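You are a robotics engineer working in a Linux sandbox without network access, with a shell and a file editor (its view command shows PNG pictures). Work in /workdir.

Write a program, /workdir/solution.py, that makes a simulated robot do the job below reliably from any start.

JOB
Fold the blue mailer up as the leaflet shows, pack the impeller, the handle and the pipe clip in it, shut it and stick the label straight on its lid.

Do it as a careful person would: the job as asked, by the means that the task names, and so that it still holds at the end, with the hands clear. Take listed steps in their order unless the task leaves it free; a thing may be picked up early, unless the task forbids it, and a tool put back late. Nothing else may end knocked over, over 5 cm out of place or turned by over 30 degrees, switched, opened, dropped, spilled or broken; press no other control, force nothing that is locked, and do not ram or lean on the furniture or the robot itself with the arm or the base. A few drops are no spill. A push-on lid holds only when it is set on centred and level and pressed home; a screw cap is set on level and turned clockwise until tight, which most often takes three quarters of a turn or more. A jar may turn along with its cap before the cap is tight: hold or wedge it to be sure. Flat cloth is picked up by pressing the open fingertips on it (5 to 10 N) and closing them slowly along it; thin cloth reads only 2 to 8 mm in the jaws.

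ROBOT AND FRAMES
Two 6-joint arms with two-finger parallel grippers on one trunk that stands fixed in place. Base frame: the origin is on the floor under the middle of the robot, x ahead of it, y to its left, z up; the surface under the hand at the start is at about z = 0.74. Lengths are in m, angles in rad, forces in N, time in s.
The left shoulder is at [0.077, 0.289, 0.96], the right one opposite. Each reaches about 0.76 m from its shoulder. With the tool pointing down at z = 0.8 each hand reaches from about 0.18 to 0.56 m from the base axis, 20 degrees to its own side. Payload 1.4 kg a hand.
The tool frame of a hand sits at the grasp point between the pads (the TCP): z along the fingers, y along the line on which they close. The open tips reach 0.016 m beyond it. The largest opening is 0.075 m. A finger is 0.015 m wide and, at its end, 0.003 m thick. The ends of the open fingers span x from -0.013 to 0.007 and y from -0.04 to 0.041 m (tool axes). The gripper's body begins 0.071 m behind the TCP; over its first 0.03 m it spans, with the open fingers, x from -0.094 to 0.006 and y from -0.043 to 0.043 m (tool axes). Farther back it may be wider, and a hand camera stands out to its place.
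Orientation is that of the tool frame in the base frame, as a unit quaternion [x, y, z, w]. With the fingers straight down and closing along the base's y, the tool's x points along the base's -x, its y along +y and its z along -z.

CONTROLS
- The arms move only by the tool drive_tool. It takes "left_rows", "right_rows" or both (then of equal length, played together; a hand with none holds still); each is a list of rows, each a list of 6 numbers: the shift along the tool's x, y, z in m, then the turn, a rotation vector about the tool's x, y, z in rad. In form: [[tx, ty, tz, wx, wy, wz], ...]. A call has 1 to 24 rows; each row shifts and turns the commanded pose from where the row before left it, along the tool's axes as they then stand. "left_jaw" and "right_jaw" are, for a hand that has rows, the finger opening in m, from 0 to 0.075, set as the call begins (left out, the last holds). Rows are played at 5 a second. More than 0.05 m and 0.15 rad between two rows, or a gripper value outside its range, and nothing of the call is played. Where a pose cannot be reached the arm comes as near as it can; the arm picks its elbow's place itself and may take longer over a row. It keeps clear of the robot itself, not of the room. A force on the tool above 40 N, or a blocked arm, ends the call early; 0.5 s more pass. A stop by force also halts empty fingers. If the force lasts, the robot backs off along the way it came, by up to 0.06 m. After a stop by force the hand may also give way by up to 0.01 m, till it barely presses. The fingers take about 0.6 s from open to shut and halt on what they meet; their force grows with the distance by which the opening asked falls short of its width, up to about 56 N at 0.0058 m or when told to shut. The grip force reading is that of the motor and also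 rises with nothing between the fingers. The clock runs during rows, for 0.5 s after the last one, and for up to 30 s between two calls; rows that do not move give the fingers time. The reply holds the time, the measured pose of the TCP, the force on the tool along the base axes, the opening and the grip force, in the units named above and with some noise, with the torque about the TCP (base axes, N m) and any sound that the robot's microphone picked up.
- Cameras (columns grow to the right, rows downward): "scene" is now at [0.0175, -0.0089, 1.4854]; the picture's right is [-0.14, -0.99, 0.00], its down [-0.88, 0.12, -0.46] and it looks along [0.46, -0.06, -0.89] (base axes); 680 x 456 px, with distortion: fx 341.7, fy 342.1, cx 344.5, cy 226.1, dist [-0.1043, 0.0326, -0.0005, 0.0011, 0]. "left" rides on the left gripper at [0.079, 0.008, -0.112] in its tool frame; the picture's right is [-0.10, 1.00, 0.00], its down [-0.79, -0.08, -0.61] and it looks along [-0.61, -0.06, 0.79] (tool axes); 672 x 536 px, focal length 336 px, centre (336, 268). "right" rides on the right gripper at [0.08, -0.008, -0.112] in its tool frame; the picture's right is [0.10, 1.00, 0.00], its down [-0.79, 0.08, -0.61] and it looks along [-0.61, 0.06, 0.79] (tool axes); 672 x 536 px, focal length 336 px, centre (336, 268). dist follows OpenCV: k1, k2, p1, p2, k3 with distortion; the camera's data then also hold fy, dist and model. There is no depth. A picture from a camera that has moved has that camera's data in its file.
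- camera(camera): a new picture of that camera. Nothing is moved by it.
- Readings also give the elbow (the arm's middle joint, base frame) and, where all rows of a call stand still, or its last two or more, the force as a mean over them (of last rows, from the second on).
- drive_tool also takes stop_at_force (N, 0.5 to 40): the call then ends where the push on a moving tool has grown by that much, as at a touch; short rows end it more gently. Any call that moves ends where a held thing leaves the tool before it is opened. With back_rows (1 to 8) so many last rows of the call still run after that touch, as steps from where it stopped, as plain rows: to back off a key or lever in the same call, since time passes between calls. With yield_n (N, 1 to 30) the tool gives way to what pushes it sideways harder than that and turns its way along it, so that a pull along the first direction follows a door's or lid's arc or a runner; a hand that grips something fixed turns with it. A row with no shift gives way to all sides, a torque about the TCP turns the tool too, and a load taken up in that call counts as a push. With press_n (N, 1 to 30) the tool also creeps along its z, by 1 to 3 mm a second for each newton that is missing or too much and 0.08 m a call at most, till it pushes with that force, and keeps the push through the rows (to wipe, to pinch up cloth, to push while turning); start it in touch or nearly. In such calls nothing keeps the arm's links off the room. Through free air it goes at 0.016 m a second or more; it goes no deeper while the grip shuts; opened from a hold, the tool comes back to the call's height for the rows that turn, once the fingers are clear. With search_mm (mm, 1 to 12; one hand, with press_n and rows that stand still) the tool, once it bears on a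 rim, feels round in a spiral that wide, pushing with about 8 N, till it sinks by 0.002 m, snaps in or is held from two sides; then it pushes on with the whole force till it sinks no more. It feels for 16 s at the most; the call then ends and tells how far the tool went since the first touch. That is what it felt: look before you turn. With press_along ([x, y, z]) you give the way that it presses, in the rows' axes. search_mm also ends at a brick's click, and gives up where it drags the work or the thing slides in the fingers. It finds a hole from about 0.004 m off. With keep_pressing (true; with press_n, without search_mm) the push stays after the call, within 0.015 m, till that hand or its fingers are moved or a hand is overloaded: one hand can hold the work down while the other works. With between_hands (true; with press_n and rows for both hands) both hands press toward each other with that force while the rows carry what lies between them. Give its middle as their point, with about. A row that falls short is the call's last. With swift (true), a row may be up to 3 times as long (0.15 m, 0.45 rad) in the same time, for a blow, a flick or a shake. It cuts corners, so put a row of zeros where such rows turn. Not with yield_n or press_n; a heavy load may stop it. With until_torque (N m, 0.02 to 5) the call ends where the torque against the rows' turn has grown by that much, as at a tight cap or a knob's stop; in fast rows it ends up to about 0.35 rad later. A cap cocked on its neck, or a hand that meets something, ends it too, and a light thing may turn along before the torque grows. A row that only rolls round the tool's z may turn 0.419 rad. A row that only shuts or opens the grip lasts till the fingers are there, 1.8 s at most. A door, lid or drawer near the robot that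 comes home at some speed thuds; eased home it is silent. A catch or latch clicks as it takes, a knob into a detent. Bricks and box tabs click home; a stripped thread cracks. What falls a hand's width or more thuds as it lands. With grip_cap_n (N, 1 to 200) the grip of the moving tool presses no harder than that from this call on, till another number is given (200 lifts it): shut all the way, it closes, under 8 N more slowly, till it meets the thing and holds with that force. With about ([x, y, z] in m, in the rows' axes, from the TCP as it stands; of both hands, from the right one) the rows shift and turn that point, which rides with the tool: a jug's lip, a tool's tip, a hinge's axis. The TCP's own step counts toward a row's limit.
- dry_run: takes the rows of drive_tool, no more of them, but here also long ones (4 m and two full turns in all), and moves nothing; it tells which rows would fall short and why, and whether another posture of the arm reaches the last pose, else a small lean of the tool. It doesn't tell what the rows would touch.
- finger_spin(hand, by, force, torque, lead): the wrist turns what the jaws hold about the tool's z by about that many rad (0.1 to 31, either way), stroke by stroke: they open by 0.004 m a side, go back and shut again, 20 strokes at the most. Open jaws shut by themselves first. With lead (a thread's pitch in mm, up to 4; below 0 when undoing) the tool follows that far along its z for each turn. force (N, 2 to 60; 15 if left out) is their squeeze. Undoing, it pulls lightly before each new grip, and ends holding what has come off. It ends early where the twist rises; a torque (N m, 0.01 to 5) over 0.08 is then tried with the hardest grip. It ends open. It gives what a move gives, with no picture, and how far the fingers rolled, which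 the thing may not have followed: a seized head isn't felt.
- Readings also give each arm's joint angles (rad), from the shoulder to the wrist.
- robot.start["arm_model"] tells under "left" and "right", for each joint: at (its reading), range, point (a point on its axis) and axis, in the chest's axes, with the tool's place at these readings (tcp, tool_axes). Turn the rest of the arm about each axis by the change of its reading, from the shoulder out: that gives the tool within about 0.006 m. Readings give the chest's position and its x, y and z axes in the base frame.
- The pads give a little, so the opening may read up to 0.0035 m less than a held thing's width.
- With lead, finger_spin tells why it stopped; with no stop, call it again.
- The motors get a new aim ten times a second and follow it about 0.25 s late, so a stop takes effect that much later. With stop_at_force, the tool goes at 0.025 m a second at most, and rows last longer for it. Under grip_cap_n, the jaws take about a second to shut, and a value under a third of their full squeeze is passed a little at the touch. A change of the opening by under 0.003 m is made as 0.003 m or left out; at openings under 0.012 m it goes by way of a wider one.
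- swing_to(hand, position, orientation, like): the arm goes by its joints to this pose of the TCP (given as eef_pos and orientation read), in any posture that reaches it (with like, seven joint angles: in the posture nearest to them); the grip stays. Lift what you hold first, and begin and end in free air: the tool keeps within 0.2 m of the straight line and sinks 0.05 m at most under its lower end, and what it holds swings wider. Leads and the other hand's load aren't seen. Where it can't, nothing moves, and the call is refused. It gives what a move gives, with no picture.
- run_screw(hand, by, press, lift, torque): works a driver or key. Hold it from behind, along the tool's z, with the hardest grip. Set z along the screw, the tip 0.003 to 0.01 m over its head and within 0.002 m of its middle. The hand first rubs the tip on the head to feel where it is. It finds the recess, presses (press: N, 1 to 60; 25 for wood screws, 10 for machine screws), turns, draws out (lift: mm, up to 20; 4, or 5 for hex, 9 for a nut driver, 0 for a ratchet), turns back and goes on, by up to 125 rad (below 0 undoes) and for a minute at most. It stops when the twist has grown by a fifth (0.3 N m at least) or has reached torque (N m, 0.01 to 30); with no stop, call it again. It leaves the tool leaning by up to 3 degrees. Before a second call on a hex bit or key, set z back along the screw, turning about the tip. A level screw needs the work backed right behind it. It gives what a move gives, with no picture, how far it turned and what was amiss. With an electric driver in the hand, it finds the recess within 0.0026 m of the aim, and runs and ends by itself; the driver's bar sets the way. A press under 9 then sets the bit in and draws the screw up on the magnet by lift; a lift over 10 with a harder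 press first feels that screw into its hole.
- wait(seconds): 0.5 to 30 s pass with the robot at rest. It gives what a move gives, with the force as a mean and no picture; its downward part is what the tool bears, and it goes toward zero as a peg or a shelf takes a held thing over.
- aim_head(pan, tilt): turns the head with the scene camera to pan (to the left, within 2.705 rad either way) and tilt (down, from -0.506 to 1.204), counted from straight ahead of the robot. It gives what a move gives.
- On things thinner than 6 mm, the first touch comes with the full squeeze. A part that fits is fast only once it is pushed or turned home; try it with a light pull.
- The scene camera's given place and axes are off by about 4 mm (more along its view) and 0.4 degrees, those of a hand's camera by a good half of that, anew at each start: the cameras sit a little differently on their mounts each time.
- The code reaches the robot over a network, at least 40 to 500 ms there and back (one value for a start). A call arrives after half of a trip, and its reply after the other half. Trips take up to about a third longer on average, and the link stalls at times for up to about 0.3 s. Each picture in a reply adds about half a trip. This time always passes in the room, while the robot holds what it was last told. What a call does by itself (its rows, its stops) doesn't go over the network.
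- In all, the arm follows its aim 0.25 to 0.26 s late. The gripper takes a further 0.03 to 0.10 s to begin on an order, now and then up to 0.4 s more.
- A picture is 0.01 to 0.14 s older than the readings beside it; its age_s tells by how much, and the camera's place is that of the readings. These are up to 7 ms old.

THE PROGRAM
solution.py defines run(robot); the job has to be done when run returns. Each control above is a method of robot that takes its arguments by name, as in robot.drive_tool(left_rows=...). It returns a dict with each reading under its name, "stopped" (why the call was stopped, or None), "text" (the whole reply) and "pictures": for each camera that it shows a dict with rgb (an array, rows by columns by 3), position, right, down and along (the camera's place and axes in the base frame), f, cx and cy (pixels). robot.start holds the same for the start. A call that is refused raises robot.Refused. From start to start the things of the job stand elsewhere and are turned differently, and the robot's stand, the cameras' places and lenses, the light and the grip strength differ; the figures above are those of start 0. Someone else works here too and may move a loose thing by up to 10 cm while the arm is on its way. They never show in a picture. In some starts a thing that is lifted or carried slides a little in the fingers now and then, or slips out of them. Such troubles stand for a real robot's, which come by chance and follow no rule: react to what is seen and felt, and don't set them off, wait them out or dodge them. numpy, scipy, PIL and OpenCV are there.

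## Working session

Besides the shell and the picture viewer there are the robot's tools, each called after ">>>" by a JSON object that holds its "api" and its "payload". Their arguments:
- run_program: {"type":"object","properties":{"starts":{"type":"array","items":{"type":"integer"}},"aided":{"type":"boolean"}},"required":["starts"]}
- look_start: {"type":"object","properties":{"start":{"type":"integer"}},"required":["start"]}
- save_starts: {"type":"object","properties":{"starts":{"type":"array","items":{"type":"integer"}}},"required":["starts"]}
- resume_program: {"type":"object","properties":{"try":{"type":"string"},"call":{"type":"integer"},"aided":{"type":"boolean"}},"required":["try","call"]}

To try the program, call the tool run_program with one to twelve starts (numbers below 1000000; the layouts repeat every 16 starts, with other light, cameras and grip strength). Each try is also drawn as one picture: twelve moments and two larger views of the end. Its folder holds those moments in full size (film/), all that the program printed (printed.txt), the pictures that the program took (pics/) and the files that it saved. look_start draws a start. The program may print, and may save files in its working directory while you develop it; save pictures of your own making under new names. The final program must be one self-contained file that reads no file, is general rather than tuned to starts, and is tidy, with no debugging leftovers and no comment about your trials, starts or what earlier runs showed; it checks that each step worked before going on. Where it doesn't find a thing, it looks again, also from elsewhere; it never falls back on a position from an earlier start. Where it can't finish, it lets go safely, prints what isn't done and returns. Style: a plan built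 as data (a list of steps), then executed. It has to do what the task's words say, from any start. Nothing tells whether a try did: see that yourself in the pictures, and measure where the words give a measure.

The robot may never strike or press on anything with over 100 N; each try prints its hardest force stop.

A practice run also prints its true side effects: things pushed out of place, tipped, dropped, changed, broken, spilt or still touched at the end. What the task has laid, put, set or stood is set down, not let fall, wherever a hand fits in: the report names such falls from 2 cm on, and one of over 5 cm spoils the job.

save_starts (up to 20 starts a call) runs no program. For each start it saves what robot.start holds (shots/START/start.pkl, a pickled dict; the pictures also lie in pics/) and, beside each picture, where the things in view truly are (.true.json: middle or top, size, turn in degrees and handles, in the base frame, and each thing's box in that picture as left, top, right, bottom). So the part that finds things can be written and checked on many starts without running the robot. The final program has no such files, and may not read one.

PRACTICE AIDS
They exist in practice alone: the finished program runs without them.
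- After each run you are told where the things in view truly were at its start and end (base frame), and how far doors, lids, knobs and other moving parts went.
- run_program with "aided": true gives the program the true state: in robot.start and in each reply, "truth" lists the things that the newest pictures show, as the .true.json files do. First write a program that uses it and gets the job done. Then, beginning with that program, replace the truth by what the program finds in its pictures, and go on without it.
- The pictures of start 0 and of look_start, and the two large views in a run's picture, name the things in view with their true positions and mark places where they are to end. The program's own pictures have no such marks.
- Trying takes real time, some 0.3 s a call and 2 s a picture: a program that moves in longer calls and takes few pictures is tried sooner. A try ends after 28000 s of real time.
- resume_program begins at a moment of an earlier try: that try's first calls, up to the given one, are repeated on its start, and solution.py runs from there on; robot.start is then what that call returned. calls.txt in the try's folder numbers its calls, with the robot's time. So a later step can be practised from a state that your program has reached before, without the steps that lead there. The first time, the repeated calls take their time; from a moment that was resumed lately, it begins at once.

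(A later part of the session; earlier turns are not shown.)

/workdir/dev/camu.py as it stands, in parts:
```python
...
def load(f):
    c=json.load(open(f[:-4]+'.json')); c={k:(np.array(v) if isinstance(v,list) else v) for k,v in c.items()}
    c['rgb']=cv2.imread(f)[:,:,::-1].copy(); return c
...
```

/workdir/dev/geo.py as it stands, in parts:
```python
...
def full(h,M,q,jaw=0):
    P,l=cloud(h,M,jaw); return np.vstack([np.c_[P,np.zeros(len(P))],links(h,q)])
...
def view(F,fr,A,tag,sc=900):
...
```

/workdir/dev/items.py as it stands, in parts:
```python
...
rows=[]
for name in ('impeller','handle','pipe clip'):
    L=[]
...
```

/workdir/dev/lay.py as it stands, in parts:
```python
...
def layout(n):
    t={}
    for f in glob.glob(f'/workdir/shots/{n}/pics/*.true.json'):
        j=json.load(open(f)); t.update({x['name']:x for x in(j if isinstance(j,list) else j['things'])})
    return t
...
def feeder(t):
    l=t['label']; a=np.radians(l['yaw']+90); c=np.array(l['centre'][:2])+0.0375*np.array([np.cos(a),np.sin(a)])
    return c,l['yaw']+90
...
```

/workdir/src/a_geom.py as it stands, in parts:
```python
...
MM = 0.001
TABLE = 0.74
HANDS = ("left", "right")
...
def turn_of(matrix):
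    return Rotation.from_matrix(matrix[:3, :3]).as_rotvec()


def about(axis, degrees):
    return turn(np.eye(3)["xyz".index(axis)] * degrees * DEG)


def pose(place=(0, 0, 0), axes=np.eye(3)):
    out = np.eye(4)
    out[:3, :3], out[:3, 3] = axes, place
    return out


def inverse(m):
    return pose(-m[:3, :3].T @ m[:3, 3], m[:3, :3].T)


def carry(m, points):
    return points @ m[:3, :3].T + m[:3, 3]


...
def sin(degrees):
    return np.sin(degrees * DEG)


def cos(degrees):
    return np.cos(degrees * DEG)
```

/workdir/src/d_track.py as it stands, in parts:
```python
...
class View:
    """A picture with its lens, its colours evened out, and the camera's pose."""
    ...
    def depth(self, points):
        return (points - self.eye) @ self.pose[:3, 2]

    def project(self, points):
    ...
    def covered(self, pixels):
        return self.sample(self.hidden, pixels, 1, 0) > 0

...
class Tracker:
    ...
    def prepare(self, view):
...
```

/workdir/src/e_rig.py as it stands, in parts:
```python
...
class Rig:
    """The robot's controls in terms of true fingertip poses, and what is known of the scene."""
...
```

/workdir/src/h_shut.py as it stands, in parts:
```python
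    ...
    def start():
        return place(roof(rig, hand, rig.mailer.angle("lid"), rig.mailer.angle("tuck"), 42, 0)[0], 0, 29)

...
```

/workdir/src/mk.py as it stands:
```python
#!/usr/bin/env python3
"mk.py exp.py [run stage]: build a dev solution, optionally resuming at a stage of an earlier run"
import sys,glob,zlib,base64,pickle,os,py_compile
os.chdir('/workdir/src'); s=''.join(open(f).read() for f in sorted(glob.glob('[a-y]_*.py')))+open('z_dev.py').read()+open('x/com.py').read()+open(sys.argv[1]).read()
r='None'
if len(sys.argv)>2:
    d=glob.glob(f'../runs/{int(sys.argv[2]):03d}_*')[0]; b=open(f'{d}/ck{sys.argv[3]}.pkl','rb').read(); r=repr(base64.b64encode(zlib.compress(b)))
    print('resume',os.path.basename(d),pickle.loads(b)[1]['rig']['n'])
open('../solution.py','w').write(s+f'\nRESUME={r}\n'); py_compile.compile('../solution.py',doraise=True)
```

View /tmp/m.png

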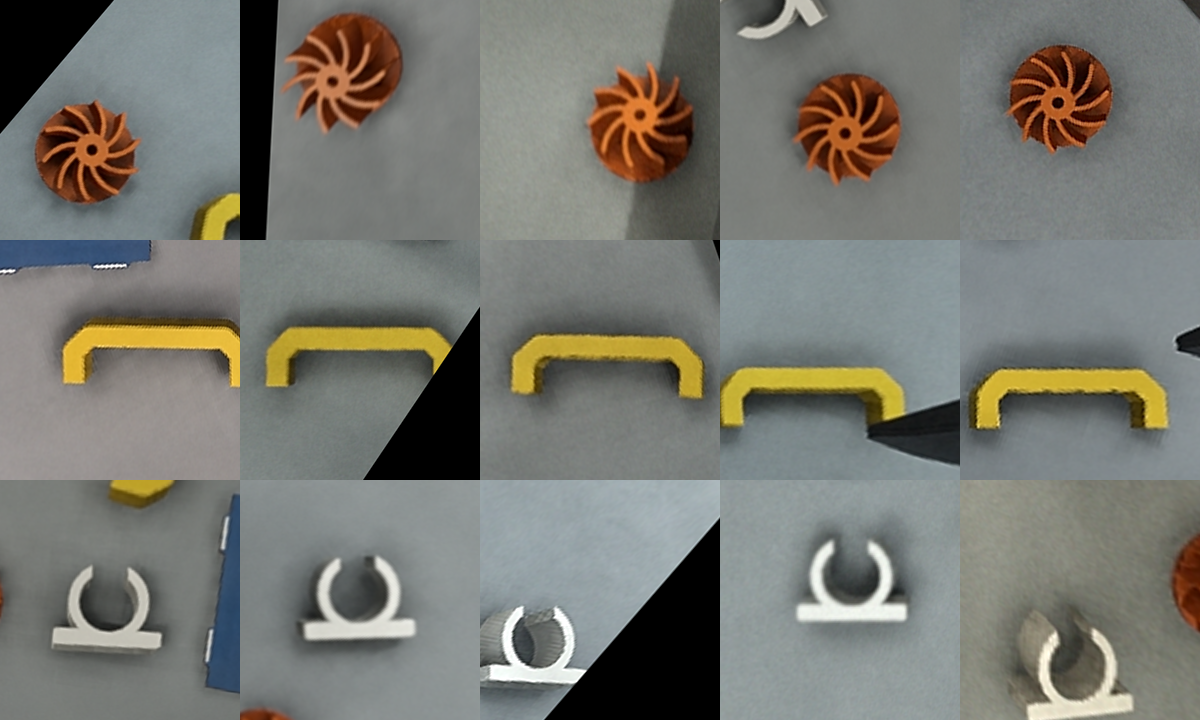

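```bash
cd /workdir/src; cat > d_xfind.py <<'E'


# ---------------------------------------------------------------- searching

class Chart:
    """A picture redrawn on a level plane. Rows run along x, columns along y."""

    def __init__(self, view, height, centre, reach, cell):
        self.view, self.height, self.cell = view, height, cell
        self.corner = np.subtract(centre[:2], reach)
        x, y = np.meshgrid(*[low + np.arange(2 * r / cell) * cell for low, r in
                             zip(self.corner, np.broadcast_to(reach, 2))], indexing="ij")
        self.places = np.dstack([x, y])
        points = np.c_[x.ravel(), y.ravel(), np.full(x.size, height)]
        self.pixels = view.project(points).reshape(*x.shape, 2).astype(np.float32)
        ahead = view.depth(points) > 0.6 * np.linalg.norm(points - view.eye, axis=1)
        self.seen = ahead.reshape(x.shape) & ~view.covered(self.pixels)

    def draw(self, image):
        return cv2.remap(image.astype(np.float32), self.pixels, None, cv2.INTER_LINEAR) * self.seen

    def stamp(self, shapes, radius):
        """Outlines (in metres about the middle), each with its value, as a small square map."""
        n = int(radius / self.cell)
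        fine = np.zeros((3 * (2 * n + 1),) * 2, np.float32)
        for outline, value in shapes:
            cv2.fillPoly(fine, [np.round(3 * (outline[:, 1::-1] / self.cell + n) + 1).astype(np.int32)], value)
        return cv2.GaussianBlur(cv2.resize(fine, (2 * n + 1,) * 2, interpolation=cv2.INTER_AREA), (0, 0), 0.6)

    def match(self, image, stamps):
        """The best fit of any of the stamps, which are given by their yaw: score (1 at best), x, y, yaw."""
        def spread(values, kernel):
            return cv2.filter2D(values.astype(np.float32), -1, kernel, borderType=cv2.BORDER_CONSTANT)

        evidence, best = self.draw(image), (-1, 0, 0, 0)
        for yaw, (stamp, window) in stamps.items():
            own = spread(0.25 + 0.75 * self.seen, stamp ** 2)
            scores = 2 * spread(evidence, stamp) / (spread(evidence ** 2, window) + np.maximum(own, 0.6 * (stamp ** 2).sum()))
            k = np.unravel_index(scores.argmax(), scores.shape)
            best = max(best, (scores[k], *self.places[k], yaw))
        return best


def ring(radius, start, end, centre=0.0):
    return [(radius * cos(a), centre + radius * sin(a)) for a in np.linspace(start, end, 24)]


def oblong(x0, x1, y):
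    return [(x0, -y), (x1, -y), (x1, y), (x0, y)]


def coloured(low, high):
    """A test for strong colours with a hue between these degrees."""
    def test(view):
        hue, saturation, value = cv2.split(cv2.cvtColor(view.rgb / 255, cv2.COLOR_RGB2HSV))
        inside = np.minimum(hue - low, high - hue) / 4
        return np.clip(inside, 0, 1) * np.clip((saturation - 0.3) / 0.2, 0, 1) * (value > 0.1)

    return test


def lighter(view, size):
    """How much lighter than its surroundings each pixel is, as a ratio's logarithm."""
    grey = view.rgb.mean(2)
    small = cv2.resize(grey, None, fx=0.25, fy=0.25, interpolation=cv2.INTER_AREA)
    around = cv2.medianBlur(np.clip(small, 0, 255).astype(np.uint8), size)
    return np.log((grey + 8) / (cv2.resize(around, grey.shape[::-1]) + 8.0))


def white(view):
    colourless = view.rgb.min(2) > 0.72 * view.rgb.max(2)
    return np.clip((lighter(view, 35 if view.name in HANDS else 11) - 0.04) / 0.16, 0, 1) * colourless


def white_on_dark(view):
    return np.clip(lighter(view, 101 if view.name in HANDS else 45) / 0.3 + 0.3, -1, 1)


class Thing:
    """Something with a known outline (mm) at a known height, and where it was last seen."""

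    def __init__(self, name, test, height, shapes, yaws=range(0, 360, 6), margin=7, least=0.55):
        self.name, self.test, self.height, self.yaws, self.margin, self.least = name, test, height, yaws, margin, least
        self.shapes = [(np.c_[outline, np.zeros(len(outline))] * MM, value) for outline, value in shapes]
        self.radius = max(np.linalg.norm(outline, axis=1).max() for outline, _ in self.shapes)
        self.pose = None

    def search(self, view, centre, reach):
        """Look for it within reach of the centre. Returns whether it is there."""
        def stamps(yaws):
            made = {}
            for yaw in yaws:
                stamp = chart.stamp([(outline @ about("z", yaw).T, value) for outline, value in self.shapes],
                                    self.radius + (self.margin + 3) * MM)
                edge = np.ones((2 * int(self.margin * MM / chart.cell) + 1,) * 2, np.uint8)
                made[yaw] = stamp, cv2.dilate((np.abs(stamp) > 0.1).astype(np.float32), edge)
            return made

        evidence = self.test(view)
        chart = Chart(view, self.height, centre, np.add(reach, self.radius), 2.5 * MM)
        _, x, y, yaw = chart.match(evidence, stamps(self.yaws))
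        chart = Chart(view, self.height, (x, y), self.radius + 0.02, MM)
        self.score, x, y, yaw = chart.match(evidence, stamps(yaw + np.arange(-6, 7, 1.5)))
        if self.score > self.least:
            self.pose = pose((x, y, self.height), about("z", yaw))
        return self.score > self.least


def make_parts():
    bar = [(47.5, -15), (47.5, 4), (36.5, 15), (-36.5, 15), (-47.5, 4), (-47.5, -15),
           (-36.5, -15), (-36.5, -1), (-31, 4), (31, 4), (36.5, -1), (36.5, -15)]
    plate = [(-27, -20), (27, -20), (27, -12), (-27, -12)]
    clasp = ring(20.5, 118, 422, 2.5) + ring(15, 422, 118, 2.5)
    return {part.name: part for part in (
        Thing("handle", coloured(38, 68), TABLE + 9 * MM, [(bar, 1)]),
        Thing("impeller", coloured(4, 36), TABLE + 7 * MM, [(ring(26.5, 0, 360), 1)], yaws=[0]),
        Thing("pipe clip", white, TABLE + 15 * MM, [(plate, 1), (clasp, 1)]))}


LABEL_LONG, LABEL_WIDE, OVERHANG = 91, 100, 23
FEEDER = oblong(OVERHANG, OVERHANG + 119, 60)
FEEDER_TOP = TABLE + 75 * MM


def make_label():
    """The label on its feeder. Its origin is the middle of the edge that stands out."""
    shapes = [(FEEDER, -1), (oblong(0, LABEL_LONG, LABEL_WIDE / 2), 0.8)]
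    return Thing("label", white_on_dark, FEEDER_TOP, shapes, range(-90, 91, 6), margin=0, least=0.6)
E
cat > ../dev/vis1.py <<'E'
import sys,pickle,time,numpy as np; sys.path[:0]=['/workdir','/workdir/dev']; import solution as S; from lay import layout
np.set_printoptions(precision=0,suppress=True)
class R:
    def __init__(s,n): s.start=pickle.load(open(f'/workdir/shots/{n}/start.pkl','rb'))
for n in range(16):
    r=R(n); rig=S.Rig(r); t=layout(n); v=S.View('scene',r.start['pictures']['scene']); rig.mailer.prepare(v); o=f'{n:2}'; t0=time.time()
    for th in [*S.make_parts().values(),S.make_label()]:
        th.least=0; lab=th.name=='label'; th.search(v,(0.42,-0.35) if lab else (0.42,0.27),(0.28,0.3)); T=t[th.name]; P=S.pose(T['centre'],S.about('z',T['yaw']+90*lab))@S.pose((-0.0455*lab,0,0))
        d=S.inverse(P)@th.pose; vis=1-v.covered(v.project(S.carry(P,th.shapes[-1][0]))).mean()
        o+=f" | {th.name[:3]} {th.score:.2f} v{vis:.1f} {d[:2,3]*1e3} {S.turn_of(d)[2]/S.DEG:.0f}"
    print(o,f'{time.time()-t0:.1f}s')
E
./mk.py x/l1.py; python3 ../dev/vis1.py
```

```text
 0 | han 0.92 v1.0 [ 1. -6.] 1 | imp 0.74 v0.3 [-4. -9.] 119 | pip 0.74 v0.4 [  8. 144.] -169 | lab 0.79 v0.0 [-121.  145.] -44 8.1s
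 1 | han 0.86 v1.0 [-1.  2.] 2 | imp 0.99 v1.0 [2. 4.] 167 | pip 0.87 v0.9 [3. 2.] 1 | lab 0.96 v0.0 [488.  -1.] -81 6.1s
 2 | han 0.90 v1.0 [ 1. -1.] 1 | imp 0.99 v1.0 [ 3. -0.] -159 | pip 0.67 v0.0 [350. 266.] -37 | lab 0.91 v0.5 [ 48. -41.] 89 5.4sTraceback (most recent call last):
  File "/workdir/src/../dev/vis1.py", line 9, in <module>
    d=S.inverse(P)@th.pose; vis=1-v.covered(v.project(S.carry(P,th.shapes[-1][0]))).mean()
      ~~~~~~~~~~~~^~~~~~~~
ValueError: matmul: Input operand 1 does not have enough dimensions (has 0, gufunc core with signature (n?,k),(k,m?)->(n?,m?) requires 1)
```

```bash
cd /workdir; ls; ls src src/x dev; wc -l src/*.py src/x/*.py
```

```text
__pycache__
dev
pics
runs
shots
solution.py
src
start0
dev:
an4.py
base0.py
blank.py
build.sh
camu.py
dp.py
e1.py
e10.py
e11.py
e12.py
e2.py
e3.py
e4.py
e5.py
e6.py
e7.py
e8.py
e9.py
f_fold_tuckedge.py
f_fold_wing.py
fit0.py
flex.py
flex2.py
g2.py
geo.py
items.py
kin0.py
lab1.py
lab2.py
lay.py
lib1.py
main.py
mont.py
p1.py
p2.py
t.py
t1.py
t2.py
top.py
tr.py
vis1.py

src:
a_geom.py
b_arm.py
c_model.py
d_track.py
d_xfind.py
e_rig.py
f_fold.py
h_shut.py
mk.py
mock.py
rect.py
sh.py
x
z_dev.py

src/x:
com.py
l1.py
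x1.py
x2.py
x3.py
x4.py
x5.py
x6.py
x7.py
x8.py
   78 src/a_geom.py
  135 src/b_arm.py
   93 src/c_model.py
  336 src/d_track.py
  128 src/d_xfind.py
  118 src/e_rig.py
  457 src/f_fold.py
  118 src/h_shut.py
    9 src/mk.py
   64 src/mock.py
   16 src/rect.py
   19 src/sh.py
   66 src/z_dev.py
   25 src/x/com.py
   26 src/x/l1.py
   58 src/x/x1.py
   36 src/x/x2.py
   25 src/x/x3.py
    1 src/x/x4.py
   23 src/x/x5.py
   38 src/x/x6.py
    8 src/x/x7.py
   15 src/x/x8.py
 1892 total
```

```bash
cd /workdir/src; cat a_geom.py b_arm.py c_model.py
```

```text
"""Fold the blue mailer, pack the three parts, shut it and stick the label on its lid."""
import cv2
import numpy as np
from scipy.ndimage import map_coordinates
from scipy.spatial.transform import Rotation

DEG = np.pi / 180
MM = 0.001
TABLE = 0.74
HANDS = ("left", "right")
SIGN = {"left": 1, "right": -1}
OTHER = {"left": "right", "right": "left"}


class Trouble(Exception):
    """A step did not go as it should."""


class Slipped(Trouble):
    """Something left the fingers during a move."""


# ---------------------------------------------------------------- poses

def turn(vector):
    return cv2.Rodrigues(np.array(vector, float))[0]


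def turn_of(matrix):
    return Rotation.from_matrix(matrix[:3, :3]).as_rotvec()


def about(axis, degrees):
    return turn(np.eye(3)["xyz".index(axis)] * degrees * DEG)


def pose(place=(0, 0, 0), axes=np.eye(3)):
    out = np.eye(4)
    out[:3, :3], out[:3, 3] = axes, place
    return out


def inverse(m):
    return pose(-m[:3, :3].T @ m[:3, 3], m[:3, :3].T)


def carry(m, points):
    return points @ m[:3, :3].T + m[:3, 3]


def pivot(point, vector):
    return pose(point, turn(vector)) @ pose(-point)


def aim(hand, heading=0, lean=0, side=0):
    """Tool axes, mirrored for the left hand. At zero the fingers point down and close along y.

    heading turns the hand inward, lean points the fingers along the heading, side points them
    across it (inward at heading 0). Degrees."""
    s = -SIGN[hand]
    return about("z", s * heading) @ about("x", s * side) @ about("y", -lean) @ np.diag([-1.0, 1, -1])


def between(a, b, step, swing):
    """Poses from a (left out) to b, at most step metres and swing radians apart."""
    shift, spin = b[:3, 3] - a[:3, 3], turn_of(a[:3, :3].T @ b[:3, :3])
    n = int(max(1, np.ceil(np.linalg.norm(shift) / step), np.ceil(np.linalg.norm(spin) / swing)))
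    return [pose(a[:3, 3] + shift * k / n, a[:3, :3] @ turn(spin * k / n)) for k in range(1, n + 1)]


def sin(degrees):
    return np.sin(degrees * DEG)


def cos(degrees):
    return np.cos(degrees * DEG)


# ---------------------------------------------------------------- arms

JOINTS = [0, 1, 3, 4, 5, 6]
CHEST = np.array([0, 0, 0.96])
TIP = pose((0.002, 0, 0.016))
PALM = pose((0.006, 0, -0.068))
STIFFNESS = np.array([80, 80, 80, 10, 10, 10.0])
LAG_UP = np.array([5.7, 15, 12, 8, 9.5, 11.5]) * 1e-3
LAG_DOWN = np.array([-5.7, -21, -14, -13, -10.5, -10.5]) * 1e-3
MOST_GIVE = 0.135
STRAIGHT_ELBOW = 0.3
LEVER = np.array([0.35, 0.4, 0.4, 0.24, 0.18, 0.05])


class Arm:
    """Kinematics of one arm, and the commands that make up for its soft, rubbing joints."""

    def __init__(self, hand, start):
        model = start["arm_model"][hand]
        self.hand = hand
        self.home = np.array(model["at"])[JOINTS]
        self.limits = np.array(model["range"])[JOINTS]
        self.limits[2, 0] = STRAIGHT_ELBOW
        self.points = np.array(model["point"])[JOINTS] + CHEST
        self.axes = np.array(model["axis"])[JOINTS]
        self.axes /= np.linalg.norm(self.axes, axis=1)[:, None]
        u, _, v = np.linalg.svd(np.array(model["tool_axes"]).T)
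        self.tool = pose(np.array(model["tcp"]) + CHEST, u @ v)
        self.offset = np.zeros(6)
        self.lag_up, self.lag_down = LAG_UP.copy(), LAG_DOWN.copy()
        self.read(start)
        self.resync()

    def resync(self):
        self.sent, self.wanted = self.q.copy(), self.q.copy()
        self.way, self.load = np.zeros(6), np.zeros(6)

    def chain(self, q):
        """The TCP's pose, and a point and the axis of each joint."""
        m, points, axes = np.eye(4), [], []
        for point, axis, angle in zip(self.points, self.axes, q - self.home):
            points.append(carry(m, point))
            axes.append(m[:3, :3] @ axis)
            m = m @ pivot(point, axis * angle)
        return m @ self.tool, np.array(points), np.array(axes)

    def jacobian(self, q, at=np.eye(4)):
        m, points, axes = self.chain(q)
        m = m @ at
        return m, np.vstack([np.cross(axes, m[:3, 3] - points).T, axes.T])

    def read(self, reply):
        q = np.array(reply[self.hand + "_joint angles"])[JOINTS]
        m, jac = self.jacobian(q)
        miss = reply[self.hand + "_eef_pos"] - m[:3, 3]
        self.q = q + jac[:3].T @ np.linalg.solve(jac[:3] @ jac[:3].T + 0.03 * np.eye(3), miss)
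        self.force = np.array(reply[self.hand + "_force"])
        self.jaw = reply[self.hand + "_gripper_width"]
        self.squeeze = reply[self.hand + "_grasp_force"]

    @property
    def tip(self):
        """Where the fingertips truly are."""
        return self.chain(self.q + self.offset)[0] @ TIP

    @property
    def goal(self):
        """Where the fingertips were last meant to be."""
        return self.chain(self.wanted + self.offset)[0] @ TIP

    def solve(self, target, q):
        """Joint readings near q that put the fingertips at target, or None. At a joint's end the tool leans a little."""
        low, high = (self.limits + [0.06, -0.06]).T
        for k in range(50):
            weight = np.repeat([1, 0.2 if k < 12 else 0.015], 3)
            m, jac = self.jacobian(q + self.offset, TIP)
            miss = np.r_[target[:3, 3] - m[:3, 3], turn_of(target[:3, :3] @ m[:3, :3].T)]
            if np.linalg.norm(weight * miss) < 3e-5 and k < 12:
                return q
            jac, free = weight[:, None] * jac, np.ones(6)
            for _ in range(2):
                step = np.linalg.solve((jac * free).T @ (jac * free) + 1e-5 * np.eye(6), (jac * free).T @ (weight * miss))
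                free *= ~(((q <= low) & (step < 0)) | ((q >= high) & (step > 0)))
            if k > 12 and np.abs(step).max() < 1e-3:
                break
            q = np.clip(q + step * min(1, 0.4 / np.abs(step).max()), low, high)
        return q if np.linalg.norm(miss[:3]) < 1.5 * MM and np.linalg.norm(miss[3:]) < 16 * DEG else None

    def commands(self, path, forces, contact=TIP):
        """Joint commands that take the fingertips along the path while the hand pushes with the given forces."""
        q, way, out = self.wanted, self.way, []
        for target, force in zip(path, forces):
            before, q = q, self.solve(target, q)
            if q is None:
                raise Trouble(f"the {self.hand} hand can't reach {np.round(target[:3, 3], 3).tolist()}")
            way = np.where(np.abs(q - before) > 4e-4, np.sign(q - before), way)
            lag = (self.lag_up * (1 + way) + self.lag_down * (1 - way)) / 2
            jac = self.jacobian(q, contact)[1][:3]
            load = jac.T @ force / STIFFNESS
            load /= max(1, np.linalg.norm(jac @ load) / MOST_GIVE)
            out.append(np.clip(q + lag + load, *(self.limits + [0.02, -0.02]).T))
        self.wanted, self.way, self.load = q, way, load
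        return out

    def learn(self, before):
        """Note how far each joint trailed, and turn back those that ran too far."""
        lag, miss = self.sent - self.load - self.q, self.wanted - self.q
        slid = (miss * self.way > 0) | ((self.q - before) * self.way > 0.0015)
        up = np.clip(lag, LAG_UP - 0.012, LAG_UP + 0.015)
        down = np.clip(lag, LAG_DOWN - 0.015, LAG_DOWN + 0.012)
        self.lag_up = np.where(slid & (self.way > 0), up, self.lag_up)
        self.lag_down = np.where(slid & (self.way < 0), down, self.lag_down)
        self.way = np.where(np.abs(miss) * LEVER > 0.0004, np.sign(miss), self.way)

    def step(self, a, b):
        m = inverse(self.chain(a)[0]) @ self.chain(b)[0]
        return np.r_[m[:3, 3], turn_of(m)]

    def hulls(self):
        """Corner points of the convex parts of the hand and the arm."""
        m, points, _ = self.chain(self.q + self.offset)
        parts = [[(x, s * (self.jaw / 2 + y), z) for z, xs, ys in FINGER for x in xs for y in ys] for s in (1, -1)]
        half = max(0.046, self.jaw / 2 + 0.026)
        parts.append([(x, y, z) for x in (-0.094, 0.01) for y in (-half, half) for z in (-0.1, -0.053)])
        parts = [carry(m, np.array(part)) for part in parts]
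        ball = np.array([(x, y, z) for x in (-1, 1) for y in (-1, 1) for z in (-1, 1)]) * 0.033
        ends = [carry(m, np.array([-0.044, 0, -0.1])), *points[:0:-1]]
        parts += [np.vstack([a + ball, b + ball]) for a, b in zip(ends, ends[1:])]
        lens = carry(m, np.array([0.085, 0, -0.12]))
        return parts, np.vstack([lens + 0.7 * ball, ends[0] + 0.5 * ball])


FINGER = ((0.017, (-0.004, 0.008), (0, 0.004)), (-0.055, (-0.094, 0.009), (0, 0.025)))


# ---------------------------------------------------------------- the mailer

CARD = 3 * MM


def die_line():
    """Each panel of the flat blank: parent, a point and the axis of its crease, outline.

    Millimetres; x runs from the front wall to the lid, y to the left. The outline begins with the
    crease to the parent."""
    panels = {
        "base": (None, None, None, [(-56.5, -88.4), (56.5, -88.4), (56.5, 88.4), (-56.5, 88.4)]),
        "front": ("base", (-56.5, 0), (0, 1), [(-56.5, -85), (-56.5, 85), (-124, 85), (-124, -85)]),
        "back": ("base", (56.5, 0), (0, -1), [(56.5, 85), (56.5, -85), (124.5, -85), (124.5, 85)]),
        "lid": ("back", (124.5, 0), (0, -1), [(124.5, 77.5), (124.5, -77.5), (234.3, -77.5), (234.3, 77.5)]),
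        "tuck": ("lid", (234.3, 0), (0, -1), [(234.3, 72.6), (234.3, -72.6), (276, -72.6), (290, -66.7),
                                              (295.8, -52.6), (295.8, 52.6), (290, 66.7), (276, 72.6)]),
    }
    ear = [(60, 85), (121, 85), (121, 111), (106, 137), (60, 137)]
    sided = {
        "outer": ("base", [(-58, 88.4), (58, 88.4), (58, 156.5), (-58, 156.5)]),
        "top": ("{} outer", [(-54, 156.5), (54, 156.5), (54, 163.2), (-54, 163.2)]),
        "inner": ("{} top", [(-53.7, 163.2), (53.7, 163.2), (51, 228.5), (-51, 228.5)]),
        "front ear": ("front", [(-x, y) for x, y in ear]),
        "back ear": ("back", ear),
        "wing": ("lid", [(126, 77.5), (226.6, 77.5), (207, 135.7), (172, 135.7), (153, 122), (137, 102)]),
    }
    for side, s in SIGN.items():
        for name, (parent, outline) in sided.items():
            panels[f"{side} {name}"] = (parent.format(side), (0, s * outline[0][1]), (s, 0),
                                        [(x, s * y) for x, y in outline])
    return panels


class Panel:
    def __init__(self, name, parent, point, axis, outline):
        self.name, self.parent = name, parent
        if parent:
            self.point, self.axis = np.r_[point, 0] * MM, np.r_[axis, 0.0]
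        self.corners = np.c_[outline, np.zeros(len(outline))] * MM
        sides = np.roll(self.corners, -1, 0) - self.corners
        self.normals = np.cross(sides, (0, 0, 1)) / np.linalg.norm(sides, axis=1)[:, None]
        self.normals *= np.sign((self.corners[0] - self.corners.mean(0)) @ self.normals[0])
        self.reach = (self.normals * self.corners).sum(1)
        rim = []
        for k, (corner, side) in enumerate(zip(self.corners, sides)):
            n = max(1, int(np.linalg.norm(side) / 0.004))
            rim += [(*(corner + side * (i + 0.5) / n), *self.normals[k]) for i in range(n)]
        self.rim = np.array(rim)


PANELS = {name: Panel(name, *data) for name, data in die_line().items()}
CREASES = list(PANELS)[1:]


def rim_points():
    """Points along all outlines: place, outward normal, panel, whether the card is cut there."""
    rim = np.vstack([p.rim for p in PANELS.values()])
    owner = np.concatenate([np.full(len(p.rim), k) for k, p in enumerate(PANELS.values())])
    beyond = rim[:, :3] + rim[:, 3:] * 0.5 * MM
    cut = ~np.any([(beyond @ p.normals.T < p.reach).all(1) for p in PANELS.values()], 0)
    keep = ~((rim[:, 0] < -0.12) & (np.abs(rim[:, 1]) < 0.013))
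    keep &= ~((np.abs(rim[:, 1]) > 0.228) & (np.abs(np.abs(rim[:, 0]) - 0.029) < 0.012))
    return rim[keep, :3], rim[keep, 3:], owner[keep], cut[keep]


def hangs_on(name, crease):
    return name is not None and (name == crease or hangs_on(PANELS[name].parent, crease))


RIM, RIM_OUT, RIM_PANEL, RIM_CUT = rim_points()
RIM_MOVED = np.array([[hangs_on(name, crease) for crease in CREASES] for name in PANELS])[RIM_PANEL]


def panel_poses(frame, angles):
    poses = {"base": frame @ pose((0, 0, CARD / 2))}
    for name, angle in zip(CREASES, angles):
        panel = PANELS[name]
        poses[name] = poses[panel.parent] @ pivot(panel.point, panel.axis * angle)
    return poses


def first_hit(poses, eye, points):
    """Where the rays from the eye through the points first meet the card (1 is at the point)."""
    nearest = np.full(len(points), np.inf)
    for name, m in poses.items():
        panel, origin, rays = PANELS[name], (eye - m[:3, 3]) @ m[:3, :3], (points - eye) @ m[:3, :3]
        t = (np.copysign(CARD / 2, origin[2]) - origin[2]) / (rays[:, 2] + 1e-12)
        inside = ((origin + t[:, None] * rays) @ panel.normals.T < panel.reach).all(1) & (t > 0)
        nearest = np.where(inside, np.minimum(nearest, t), nearest)
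    return nearest
```

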